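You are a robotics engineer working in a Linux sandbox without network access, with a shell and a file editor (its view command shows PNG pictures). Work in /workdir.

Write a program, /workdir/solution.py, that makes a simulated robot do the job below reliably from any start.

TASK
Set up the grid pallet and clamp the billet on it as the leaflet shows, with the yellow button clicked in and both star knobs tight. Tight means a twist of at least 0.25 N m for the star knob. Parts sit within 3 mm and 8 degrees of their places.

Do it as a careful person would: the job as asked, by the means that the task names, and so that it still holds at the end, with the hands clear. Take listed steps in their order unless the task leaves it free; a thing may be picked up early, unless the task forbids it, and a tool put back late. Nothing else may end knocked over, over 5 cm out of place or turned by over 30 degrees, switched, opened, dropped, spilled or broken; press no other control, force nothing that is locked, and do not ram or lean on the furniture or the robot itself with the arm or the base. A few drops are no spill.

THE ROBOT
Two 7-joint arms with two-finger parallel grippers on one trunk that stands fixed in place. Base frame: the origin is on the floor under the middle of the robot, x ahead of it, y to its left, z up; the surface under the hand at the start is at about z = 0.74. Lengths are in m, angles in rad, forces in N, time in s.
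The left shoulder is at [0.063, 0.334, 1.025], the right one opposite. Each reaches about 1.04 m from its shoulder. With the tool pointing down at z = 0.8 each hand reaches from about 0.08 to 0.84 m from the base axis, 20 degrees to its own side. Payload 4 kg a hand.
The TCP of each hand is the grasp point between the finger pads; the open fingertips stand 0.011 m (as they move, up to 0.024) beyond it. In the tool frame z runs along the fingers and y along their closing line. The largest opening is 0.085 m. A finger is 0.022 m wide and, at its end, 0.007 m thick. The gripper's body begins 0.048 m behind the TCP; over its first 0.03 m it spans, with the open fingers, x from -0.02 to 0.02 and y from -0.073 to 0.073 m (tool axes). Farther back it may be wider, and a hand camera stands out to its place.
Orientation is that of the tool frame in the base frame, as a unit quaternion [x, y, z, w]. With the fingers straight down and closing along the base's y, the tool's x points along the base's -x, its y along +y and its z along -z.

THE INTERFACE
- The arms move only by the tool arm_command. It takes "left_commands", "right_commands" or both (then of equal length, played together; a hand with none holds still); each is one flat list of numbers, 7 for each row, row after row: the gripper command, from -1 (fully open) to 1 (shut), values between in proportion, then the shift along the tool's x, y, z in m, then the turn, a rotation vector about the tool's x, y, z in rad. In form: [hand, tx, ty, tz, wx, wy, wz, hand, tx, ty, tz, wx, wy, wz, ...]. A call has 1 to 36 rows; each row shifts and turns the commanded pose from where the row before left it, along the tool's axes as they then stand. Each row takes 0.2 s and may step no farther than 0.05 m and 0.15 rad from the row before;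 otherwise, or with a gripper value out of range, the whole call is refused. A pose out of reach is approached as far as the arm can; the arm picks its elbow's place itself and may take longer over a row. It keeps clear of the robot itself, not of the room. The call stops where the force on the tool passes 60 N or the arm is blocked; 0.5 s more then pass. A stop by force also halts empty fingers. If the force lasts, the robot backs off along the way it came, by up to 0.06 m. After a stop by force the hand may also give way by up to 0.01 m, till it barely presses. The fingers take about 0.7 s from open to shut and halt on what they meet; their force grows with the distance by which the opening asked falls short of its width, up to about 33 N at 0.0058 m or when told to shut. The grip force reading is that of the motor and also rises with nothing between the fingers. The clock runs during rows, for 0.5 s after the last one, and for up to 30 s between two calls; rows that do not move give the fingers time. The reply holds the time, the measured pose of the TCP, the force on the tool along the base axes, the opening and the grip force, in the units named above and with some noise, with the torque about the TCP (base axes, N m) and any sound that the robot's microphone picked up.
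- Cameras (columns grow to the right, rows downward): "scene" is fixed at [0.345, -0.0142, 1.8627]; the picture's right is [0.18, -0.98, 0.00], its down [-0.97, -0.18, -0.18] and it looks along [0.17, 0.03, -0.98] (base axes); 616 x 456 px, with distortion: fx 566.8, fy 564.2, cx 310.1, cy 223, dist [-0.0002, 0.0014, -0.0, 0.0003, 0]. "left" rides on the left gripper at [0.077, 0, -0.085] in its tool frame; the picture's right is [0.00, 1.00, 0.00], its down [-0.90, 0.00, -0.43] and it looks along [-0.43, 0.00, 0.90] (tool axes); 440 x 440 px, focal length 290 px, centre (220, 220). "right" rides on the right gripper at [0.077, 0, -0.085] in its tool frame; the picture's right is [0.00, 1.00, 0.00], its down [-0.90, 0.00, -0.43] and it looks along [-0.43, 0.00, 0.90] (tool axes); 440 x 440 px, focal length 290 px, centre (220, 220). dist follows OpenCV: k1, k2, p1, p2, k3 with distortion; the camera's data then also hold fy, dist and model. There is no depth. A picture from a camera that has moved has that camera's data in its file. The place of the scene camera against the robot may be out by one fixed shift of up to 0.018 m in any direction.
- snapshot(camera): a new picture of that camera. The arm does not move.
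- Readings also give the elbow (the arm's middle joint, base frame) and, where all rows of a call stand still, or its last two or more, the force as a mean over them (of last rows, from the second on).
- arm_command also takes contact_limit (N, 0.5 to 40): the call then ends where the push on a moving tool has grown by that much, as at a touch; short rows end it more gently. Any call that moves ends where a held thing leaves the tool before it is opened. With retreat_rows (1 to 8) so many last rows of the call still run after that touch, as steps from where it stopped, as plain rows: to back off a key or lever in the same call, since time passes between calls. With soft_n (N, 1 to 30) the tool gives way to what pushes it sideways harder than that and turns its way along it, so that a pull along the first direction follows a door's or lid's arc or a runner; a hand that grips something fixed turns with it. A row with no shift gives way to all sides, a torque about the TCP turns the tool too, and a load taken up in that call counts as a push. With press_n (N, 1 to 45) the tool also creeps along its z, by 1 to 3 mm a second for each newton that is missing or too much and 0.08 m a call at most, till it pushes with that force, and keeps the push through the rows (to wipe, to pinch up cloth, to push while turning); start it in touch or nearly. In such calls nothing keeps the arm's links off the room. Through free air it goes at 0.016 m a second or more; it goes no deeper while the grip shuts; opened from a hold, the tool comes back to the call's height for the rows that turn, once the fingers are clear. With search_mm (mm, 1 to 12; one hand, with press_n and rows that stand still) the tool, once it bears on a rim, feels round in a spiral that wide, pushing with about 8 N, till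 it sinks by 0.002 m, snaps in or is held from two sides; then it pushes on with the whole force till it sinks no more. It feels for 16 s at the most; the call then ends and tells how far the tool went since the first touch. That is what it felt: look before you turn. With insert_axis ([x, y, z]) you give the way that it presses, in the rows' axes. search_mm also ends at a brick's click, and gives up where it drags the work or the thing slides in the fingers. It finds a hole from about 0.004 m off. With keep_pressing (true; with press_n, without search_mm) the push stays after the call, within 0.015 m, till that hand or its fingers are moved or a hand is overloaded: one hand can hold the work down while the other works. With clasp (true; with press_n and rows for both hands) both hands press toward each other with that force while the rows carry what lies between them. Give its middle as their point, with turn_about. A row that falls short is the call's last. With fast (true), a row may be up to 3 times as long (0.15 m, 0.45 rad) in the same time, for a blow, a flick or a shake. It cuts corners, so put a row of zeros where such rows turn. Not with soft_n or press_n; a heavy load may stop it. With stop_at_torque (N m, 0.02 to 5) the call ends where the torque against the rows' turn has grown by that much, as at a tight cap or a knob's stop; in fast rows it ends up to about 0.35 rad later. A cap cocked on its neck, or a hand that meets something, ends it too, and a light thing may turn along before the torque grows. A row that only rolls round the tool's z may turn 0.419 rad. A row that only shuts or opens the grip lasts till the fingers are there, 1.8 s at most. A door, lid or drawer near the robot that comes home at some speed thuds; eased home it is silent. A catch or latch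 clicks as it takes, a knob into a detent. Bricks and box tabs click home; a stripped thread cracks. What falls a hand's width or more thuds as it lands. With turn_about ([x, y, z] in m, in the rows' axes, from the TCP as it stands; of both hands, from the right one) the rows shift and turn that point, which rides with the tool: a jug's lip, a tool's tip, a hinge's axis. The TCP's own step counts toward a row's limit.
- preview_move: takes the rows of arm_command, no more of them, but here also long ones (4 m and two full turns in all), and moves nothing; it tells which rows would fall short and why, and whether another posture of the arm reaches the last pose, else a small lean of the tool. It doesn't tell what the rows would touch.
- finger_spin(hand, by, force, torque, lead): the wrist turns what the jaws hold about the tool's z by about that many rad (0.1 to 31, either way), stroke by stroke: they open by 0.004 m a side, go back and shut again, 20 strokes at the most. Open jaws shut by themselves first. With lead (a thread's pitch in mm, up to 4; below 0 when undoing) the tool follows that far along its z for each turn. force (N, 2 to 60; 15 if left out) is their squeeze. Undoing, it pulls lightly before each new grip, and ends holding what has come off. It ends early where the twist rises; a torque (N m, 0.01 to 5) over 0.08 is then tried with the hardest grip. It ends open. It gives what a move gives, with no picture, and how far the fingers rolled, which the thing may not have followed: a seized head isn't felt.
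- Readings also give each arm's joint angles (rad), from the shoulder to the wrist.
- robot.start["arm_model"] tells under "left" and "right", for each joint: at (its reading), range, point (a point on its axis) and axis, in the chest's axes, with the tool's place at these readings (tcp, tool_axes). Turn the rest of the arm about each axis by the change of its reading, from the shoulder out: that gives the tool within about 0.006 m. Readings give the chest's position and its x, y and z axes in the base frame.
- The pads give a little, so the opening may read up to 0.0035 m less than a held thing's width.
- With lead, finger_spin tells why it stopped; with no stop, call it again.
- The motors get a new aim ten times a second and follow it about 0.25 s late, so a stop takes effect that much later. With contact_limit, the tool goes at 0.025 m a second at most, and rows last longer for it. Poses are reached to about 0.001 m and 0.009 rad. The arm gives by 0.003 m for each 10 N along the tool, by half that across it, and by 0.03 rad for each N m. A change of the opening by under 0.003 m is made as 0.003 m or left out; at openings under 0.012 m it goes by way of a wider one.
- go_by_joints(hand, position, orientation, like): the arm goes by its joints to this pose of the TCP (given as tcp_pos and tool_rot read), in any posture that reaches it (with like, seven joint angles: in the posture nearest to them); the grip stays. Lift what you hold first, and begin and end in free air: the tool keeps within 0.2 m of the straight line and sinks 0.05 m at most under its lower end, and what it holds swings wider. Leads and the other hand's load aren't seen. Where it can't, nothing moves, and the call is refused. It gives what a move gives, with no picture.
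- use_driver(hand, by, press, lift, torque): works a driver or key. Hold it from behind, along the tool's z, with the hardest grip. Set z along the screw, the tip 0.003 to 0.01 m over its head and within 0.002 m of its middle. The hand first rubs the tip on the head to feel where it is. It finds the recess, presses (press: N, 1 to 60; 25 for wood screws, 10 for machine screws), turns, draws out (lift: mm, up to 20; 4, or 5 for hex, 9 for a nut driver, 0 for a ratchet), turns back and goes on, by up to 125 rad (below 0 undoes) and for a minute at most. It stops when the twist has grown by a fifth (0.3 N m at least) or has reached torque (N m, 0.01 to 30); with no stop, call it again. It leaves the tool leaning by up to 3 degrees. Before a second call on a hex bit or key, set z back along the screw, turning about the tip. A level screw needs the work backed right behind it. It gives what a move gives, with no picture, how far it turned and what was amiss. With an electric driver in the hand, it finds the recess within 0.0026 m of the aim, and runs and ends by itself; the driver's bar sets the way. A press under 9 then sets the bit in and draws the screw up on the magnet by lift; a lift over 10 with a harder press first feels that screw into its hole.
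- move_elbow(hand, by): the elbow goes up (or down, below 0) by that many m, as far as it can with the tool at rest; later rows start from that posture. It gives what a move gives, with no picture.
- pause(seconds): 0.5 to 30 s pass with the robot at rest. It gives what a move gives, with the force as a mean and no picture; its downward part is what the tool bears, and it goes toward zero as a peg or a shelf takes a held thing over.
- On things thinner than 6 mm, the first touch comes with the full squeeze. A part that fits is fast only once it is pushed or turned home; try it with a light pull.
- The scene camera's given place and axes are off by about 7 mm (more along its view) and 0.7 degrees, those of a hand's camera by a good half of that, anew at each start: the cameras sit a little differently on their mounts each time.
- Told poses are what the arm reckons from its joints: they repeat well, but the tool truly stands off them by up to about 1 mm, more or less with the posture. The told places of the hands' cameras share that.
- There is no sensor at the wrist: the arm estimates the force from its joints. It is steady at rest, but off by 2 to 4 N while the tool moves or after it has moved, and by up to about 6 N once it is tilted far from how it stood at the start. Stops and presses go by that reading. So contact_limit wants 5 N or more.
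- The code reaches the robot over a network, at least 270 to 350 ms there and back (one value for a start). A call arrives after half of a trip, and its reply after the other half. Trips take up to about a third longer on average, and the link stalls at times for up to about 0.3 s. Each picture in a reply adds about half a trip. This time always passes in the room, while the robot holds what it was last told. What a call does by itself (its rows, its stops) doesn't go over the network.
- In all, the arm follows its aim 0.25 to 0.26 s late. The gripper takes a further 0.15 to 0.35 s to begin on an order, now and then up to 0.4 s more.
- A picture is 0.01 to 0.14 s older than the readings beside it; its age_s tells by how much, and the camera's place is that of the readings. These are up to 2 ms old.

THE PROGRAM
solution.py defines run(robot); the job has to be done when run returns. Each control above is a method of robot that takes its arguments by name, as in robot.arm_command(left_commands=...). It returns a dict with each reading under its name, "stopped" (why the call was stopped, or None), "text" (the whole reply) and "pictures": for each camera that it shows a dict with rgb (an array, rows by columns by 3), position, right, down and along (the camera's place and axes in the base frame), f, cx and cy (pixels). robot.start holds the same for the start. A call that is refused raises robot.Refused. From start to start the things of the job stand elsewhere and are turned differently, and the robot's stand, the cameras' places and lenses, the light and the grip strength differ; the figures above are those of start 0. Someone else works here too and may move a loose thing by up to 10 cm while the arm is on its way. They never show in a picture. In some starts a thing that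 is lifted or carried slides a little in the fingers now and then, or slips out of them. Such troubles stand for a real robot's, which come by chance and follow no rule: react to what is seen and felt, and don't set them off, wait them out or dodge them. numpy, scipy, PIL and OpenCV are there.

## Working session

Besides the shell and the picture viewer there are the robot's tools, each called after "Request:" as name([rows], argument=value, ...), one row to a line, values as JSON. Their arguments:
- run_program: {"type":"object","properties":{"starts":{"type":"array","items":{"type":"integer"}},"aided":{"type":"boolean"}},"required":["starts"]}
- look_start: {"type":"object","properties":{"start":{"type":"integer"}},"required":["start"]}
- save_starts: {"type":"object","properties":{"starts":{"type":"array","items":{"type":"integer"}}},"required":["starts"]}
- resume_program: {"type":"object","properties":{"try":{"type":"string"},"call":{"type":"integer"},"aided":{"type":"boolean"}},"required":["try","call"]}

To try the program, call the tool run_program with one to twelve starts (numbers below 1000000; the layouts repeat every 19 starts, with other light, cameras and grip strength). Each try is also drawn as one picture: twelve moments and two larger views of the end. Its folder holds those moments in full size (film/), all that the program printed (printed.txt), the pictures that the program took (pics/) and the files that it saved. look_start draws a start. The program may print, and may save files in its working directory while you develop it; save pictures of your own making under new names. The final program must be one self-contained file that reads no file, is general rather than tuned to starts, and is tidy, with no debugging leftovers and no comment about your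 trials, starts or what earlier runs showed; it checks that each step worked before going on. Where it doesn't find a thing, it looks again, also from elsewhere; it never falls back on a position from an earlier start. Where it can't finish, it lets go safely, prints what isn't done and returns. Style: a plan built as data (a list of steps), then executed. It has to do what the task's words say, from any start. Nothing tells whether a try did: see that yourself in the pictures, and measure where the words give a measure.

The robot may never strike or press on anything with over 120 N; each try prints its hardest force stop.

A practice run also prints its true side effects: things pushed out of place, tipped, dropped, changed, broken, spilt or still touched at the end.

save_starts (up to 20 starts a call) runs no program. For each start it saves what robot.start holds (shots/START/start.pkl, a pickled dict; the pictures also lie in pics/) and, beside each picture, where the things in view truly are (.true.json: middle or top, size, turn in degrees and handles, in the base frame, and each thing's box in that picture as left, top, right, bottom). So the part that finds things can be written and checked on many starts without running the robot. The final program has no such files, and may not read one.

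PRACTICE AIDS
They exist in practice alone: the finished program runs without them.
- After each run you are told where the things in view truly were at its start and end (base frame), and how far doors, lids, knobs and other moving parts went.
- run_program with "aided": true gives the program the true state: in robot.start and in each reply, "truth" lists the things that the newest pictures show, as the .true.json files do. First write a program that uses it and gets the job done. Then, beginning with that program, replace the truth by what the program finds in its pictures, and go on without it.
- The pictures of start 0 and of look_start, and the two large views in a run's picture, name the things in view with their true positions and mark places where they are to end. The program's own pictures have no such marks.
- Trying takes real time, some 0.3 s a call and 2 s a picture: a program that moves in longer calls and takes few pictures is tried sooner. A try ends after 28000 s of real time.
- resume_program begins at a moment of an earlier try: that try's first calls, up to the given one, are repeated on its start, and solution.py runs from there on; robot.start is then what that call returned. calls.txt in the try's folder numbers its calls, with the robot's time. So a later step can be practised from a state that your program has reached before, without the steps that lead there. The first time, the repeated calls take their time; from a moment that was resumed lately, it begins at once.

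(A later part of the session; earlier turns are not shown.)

View /workdir/v/a.png

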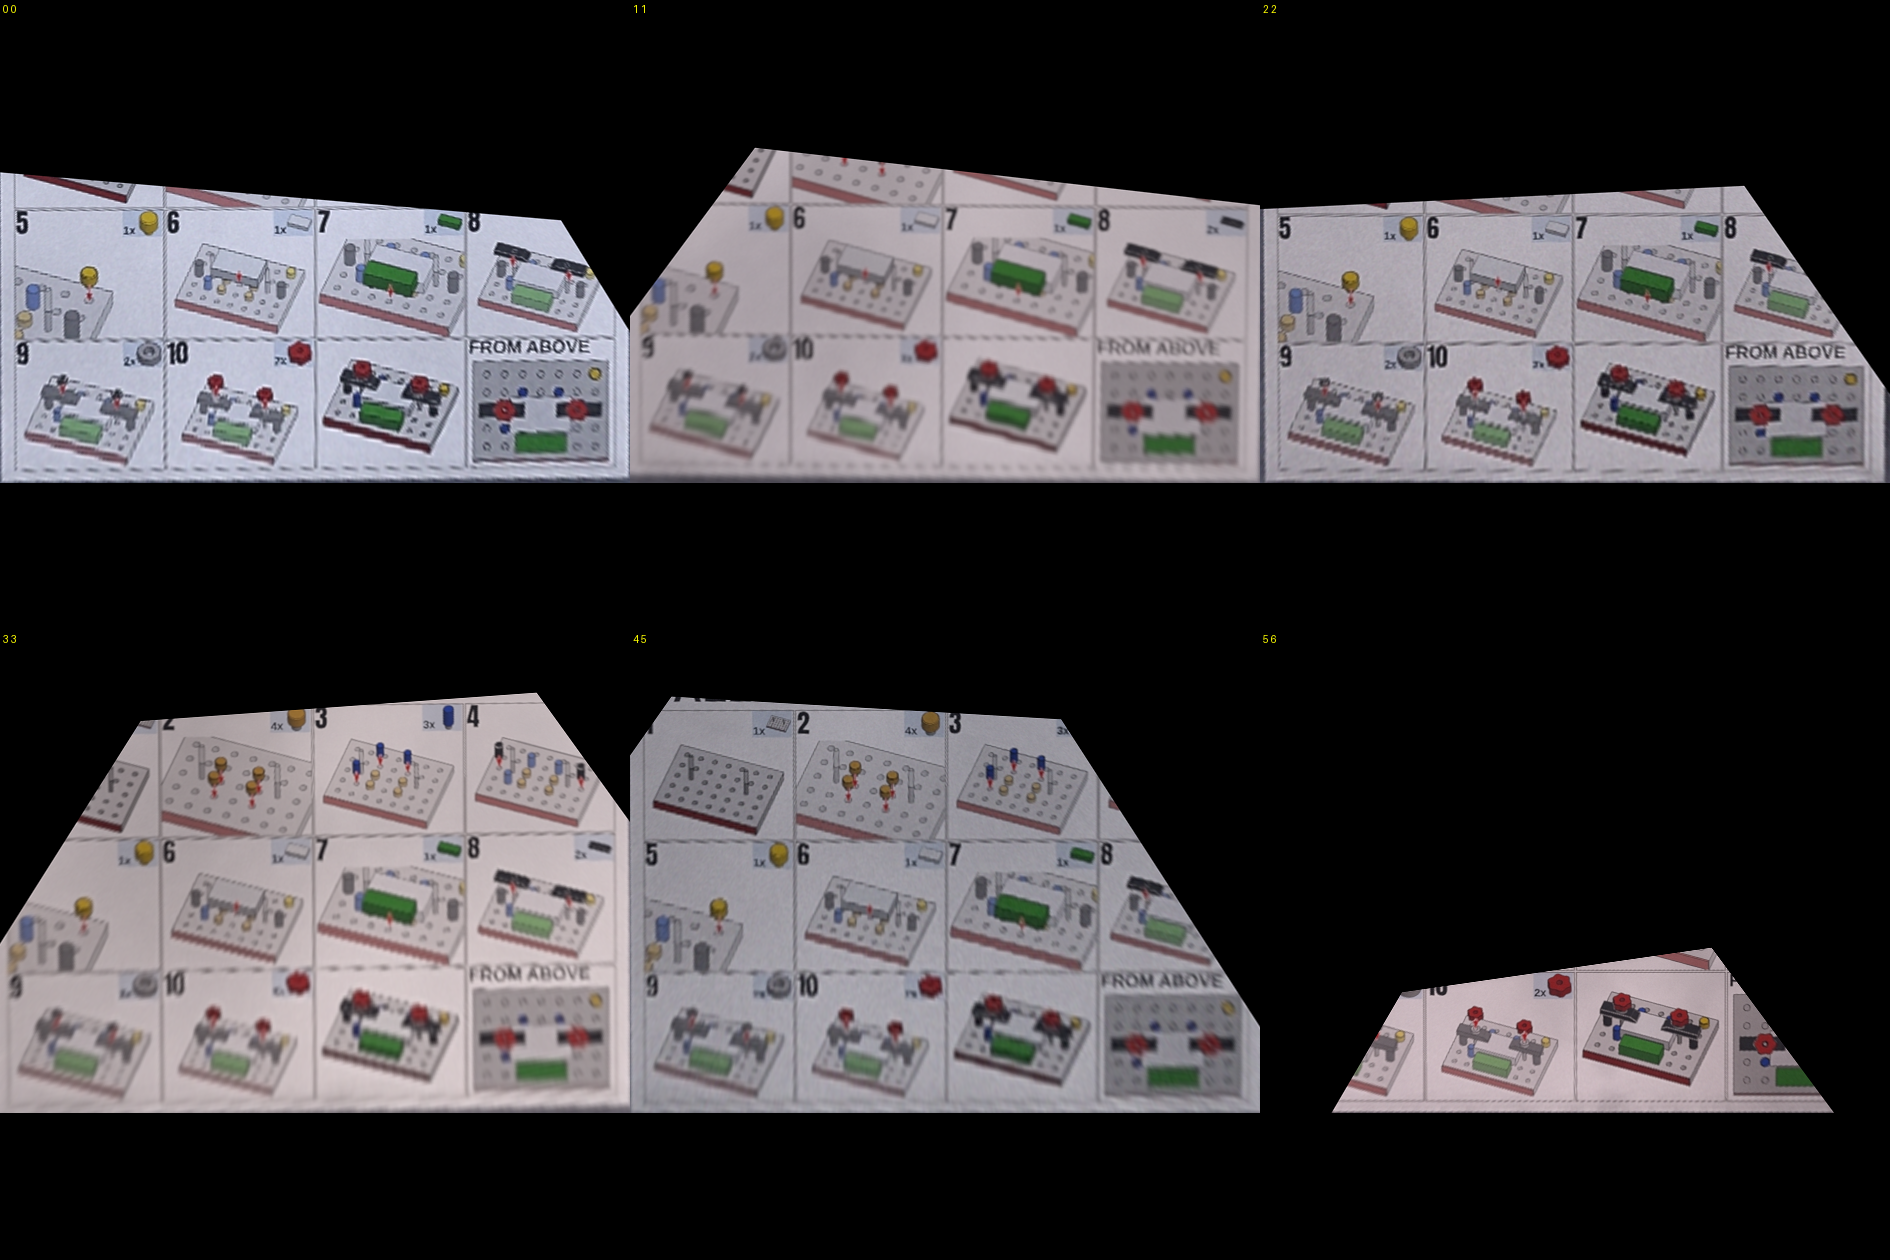

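```bash
cd /workdir; cat runs/011_start*/log.txt | grep -o '| .*' | sed 's/[0-9.]\+/N/g' | sort | uniq -c | sort -rn | head; grep -h -i "stopped" runs/011_start1/calls.txt | cut -c1-500 | head -5; head -c 1500 runs/011_start1/calls.txt; grep -rh -o "the commanded pose[^|]*" runs/*/printed.txt runs/*/calls.txt runs/*/log.txt | sort | uniq -c | sort -rn | head; cat runs/012_start0/printed.txt | cut -c1-200 | head -60
```

```text
      2 | stopped in row N (right hand): the force on the tool changed by as much as was asked; the commanded pose now lies on the row's line, as far along as the tool got
      1 | the right tool went since the first touch: [-N, N, -N] | stopped in row N (right hand): it sank and bears again, or is held from two sides; the commanded pose is now the measured one
      1 | stopped in row N (right hand): the held thing left the tool; the commanded pose is now the measured one
      1 | stopped in row N (left hand): the force on the tool changed by as much as was asked; the commanded pose now lies on the row's line, as far along as the tool got
1 2.7 s move_elbow
2 8.1 s arm_command
3 8.4 s snapshot
4 9.7 s move_elbow
5 11.9 s arm_command
6 12.2 s snapshot
7 13.5 s move_elbow
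8 15.5 s arm_command
9 15.8 s snapshot
10 18.6 s move_elbow
11 20.6 s arm_command
12 20.9 s snapshot
13 23.1 s arm_command
14 23.4 s snapshot
15 25.7 s arm_command
16 26.0 s snapshot
17 30.5 s arm_command
18 32.5 s move_elbow
19 37.9 s arm_command
20 38.2 s snapshot
21 40.4 s arm_command
22 40.7 s snapshot
23 43.5 s arm_command
24 43.8 s snapshot
25 46.8 s arm_command
26 47.0 s snapshot
27 50.0 s arm_command
28 50.3 s snapshot
29 52.5 s arm_command
30 52.8 s snapshot
31 56.1 s arm_command
32 72.4 s arm_command
33 72.7 s snapshot
34 75.2 s arm_command
35 75.4 s snapshot
36 78.4 s arm_command
37 78.7 s snapshot
38 80.9 s move_elbow
39 84.0 s arm_command
40 84.3 s snapshot
41 87.4 s move_elbow
42 92.2 s arm_command
43 93.4 s move_elbow
44 98.5 s arm_command
45 98.8 s snapshot
46 101.9 s arm_command
47 102.2 s snapshot
48 103.8 s arm_command
49 104.1 s snapshot
50 107.3 s arm_command
51 107.6 s snapshot
52 139.7 s move_elbow
53 143.9 s arm_command
54 146.1 s move_elbow
55 150.5 s arm_command
56 150.8 s snapshot
57 153.1 s arm_command
58 153.4 s snapshot
59 154.6 s arm_command
60 155.6 s arm_command
61 157.0 s arm_command
62 158.3 s arm_command
63 159.5 s arm_command
64 166.0 s arm_command
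65 166.3 s snapshot
66 167.4 s arm_command
67 168.4 s arm_command
68 169.4 s arm_command
69 170.4 s arm_command
70 171.4 s arm_command
71 173.8 s arm_command
72 1      4 the commanded pose now lies on the row's line, as far along as the tool got
      2 the commanded pose is now the measured one
      1 the commanded pose now lies on the row's line, as far along as the tool got F [-2.3, 0.9, 0.1] w 0.0 t 120.1 []
      1 the commanded pose now lies on the row's line, as far along as the tool got F [-0.6, 0.4, 0.9] w 0.0 t 110.8 []
arrive (-0.2 -0.1 -0.3|6 3 -5) (-0.2 -0.1 -0.4|4 3 -1) (-0.2 -0.1 -0.4|4 3 -1) (-0.2 -0.1 -0.4|4 3 -1) (-0.2 -0.1 -0.4|4 3 -1) (-0.2 -0.1 -0.4|4 3 -1) (-0.2 -0.1 -0.4|4 3 -1) (-0.2 -0.1 -0.4|4 3 -1)
down20 (-0.1 0.1 -0.2|4 3 -1) (-0.1 0.1 -0.1|4 3 -1) (-0.2 0.2 -0.1|4 3 -1) (-0.2 0.1 -0.1|4 3 -1) (-0.2 0.1 -0.1|4 3 -1)
zero rows (-0.1 0.1 -0.1|4 3 -1) (-0.1 0.1 -0.1|4 3 -1) (-0.1 0.1 -0.1|4 3 -1) (-0.2 0.2 -0.1|4 3 -1)
x+.5 (0.0 0.5 0.0|4 3 -1) (-0.6 0.4 -0.1|4 3 -1) (0.1 0.5 0.2|4 3 -1) (-0.5 0.5 -0.1|4 3 -1) (-1.0 0.5 -0.1|4 3 -1)
x-.5 (-0.5 0.5 -0.1|4 3 -1) (0.0 0.5 -0.1|4 3 -1) (-0.4 0.4 -0.1|4 3 -1) (0.1 0.4 -0.1|4 3 -1) (-0.2 0.4 -0.3|4 3 -1)
y+-1 still (-0.5 0.2 -0.2|4 3 -1) (-0.7 0.0 -0.2|4 3 -1) (-0.5 0.3 -0.1|4 3 -1) (-0.5 0.0 0.0|4 3 -1) (-0.5 0.3 0.1|4 3 -1) (-0.5 0.2 0.1|4 3 -1)
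guarded (-0.2 0.3 -0.4|4 3 -1) (-0.3 0.4 -0.2|4 3 -1) (0.1 0.3 -0.1|4 3 -1) (0.0 0.4 -0.4|4 3 -1) (-0.8 0.4 -0.7|4 3 -1) (-0.4 0.1 -0.3|4 3 -1)
upslow (-0.3 0.2 0.1|4 3 -1) (-0.7 0.2 -1.0|4 3 -1) (-0.4 0.2 0.0|4 3 -1) (-0.3 0.3 -0.7|4 3 -1)
arrive (0.7 0.2 0.2|-6 -6 1) (0.4 0.2 -0.2|-3 -3 3) (0.4 0.2 -0.3|-5 -2 5) (0.4 0.2 -0.3|-5 -2 5) (0.4 0.2 -0.3|-5 -2 5) (0.4 0.2 -0.3|-5 -2 5) (0.4 0.2 -0.3|-5 -2 3) (0.4 0.2 -0.3|-3 -3 3)
down20 (-0.1 0.5 0.2|-3 -3 3) (-0.1 0.1 0.1|-3 -3 3) (-0.2 0.1 0.0|-3 -3 3) (-0.2 0.1 0.0|-3 -3 3) (-0.2 0.1 0.0|-3 -3 3)
zero rows (-0.2 0.1 0.0|-3 -3 3) (-0.1 0.1 0.0|-3 -3 3) (-0.1 0.1 0.0|-3 -3 3) (-0.2 0.1 0.0|-3 -3 3)
x+.5 (0.5 0.3 -0.1|-5 -2 3) (0.0 0.4 -0.2|-3 -3 3) (0.4 0.3 -0.1|-5 -2 3) (-0.1 0.4 -0.1|-3 -3 3) (0.8 -0.1 -0.1|-3 -3 3)
x-.5 (-0.1 0.5 -0.1|-3 -3 3) (0.4 0.4 0.0|-3 -3 3) (0.0 0.3 0.1|-3 -3 3) (0.5 0.1 0.0|-3 -3 3) (-0.1 0.3 -0.1|-4 -4 5)
y+-1 still (-0.2 0.2 -0.1|-5 -2 3) (-0.4 0.3 -0.2|-5 -2 3) (-0.5 0.3 -0.2|-3 -3 3) (-0.1 -0.2 -0.2|-3 -3 3) (-0.2 -0.3 -0.3|-5 -2 3) (-0.2 -0.1 -0.1|-3 -3 3)
guarded (0.0 -0.2 -0.8|-5 -2 3) (0.1 -0.2 -0.5|-5 -2 3) (0.5 -0.4 0.0|-5 -2 3) (0.7 -0.1 0.1|-3 -3 3) (0.0 0.5 -0.1|-5 -2 3) (0.1 0.3 -0.5|-5 -2 3)
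upslow (0.0 0.4 0.5|-3 -3 3) (-0.6 -0.2 0.4|-5 -2 5) (-0.2 0.2 0.4|-3 -3 3) (-0.7 0.3 0.7|-5 -2 5)
```

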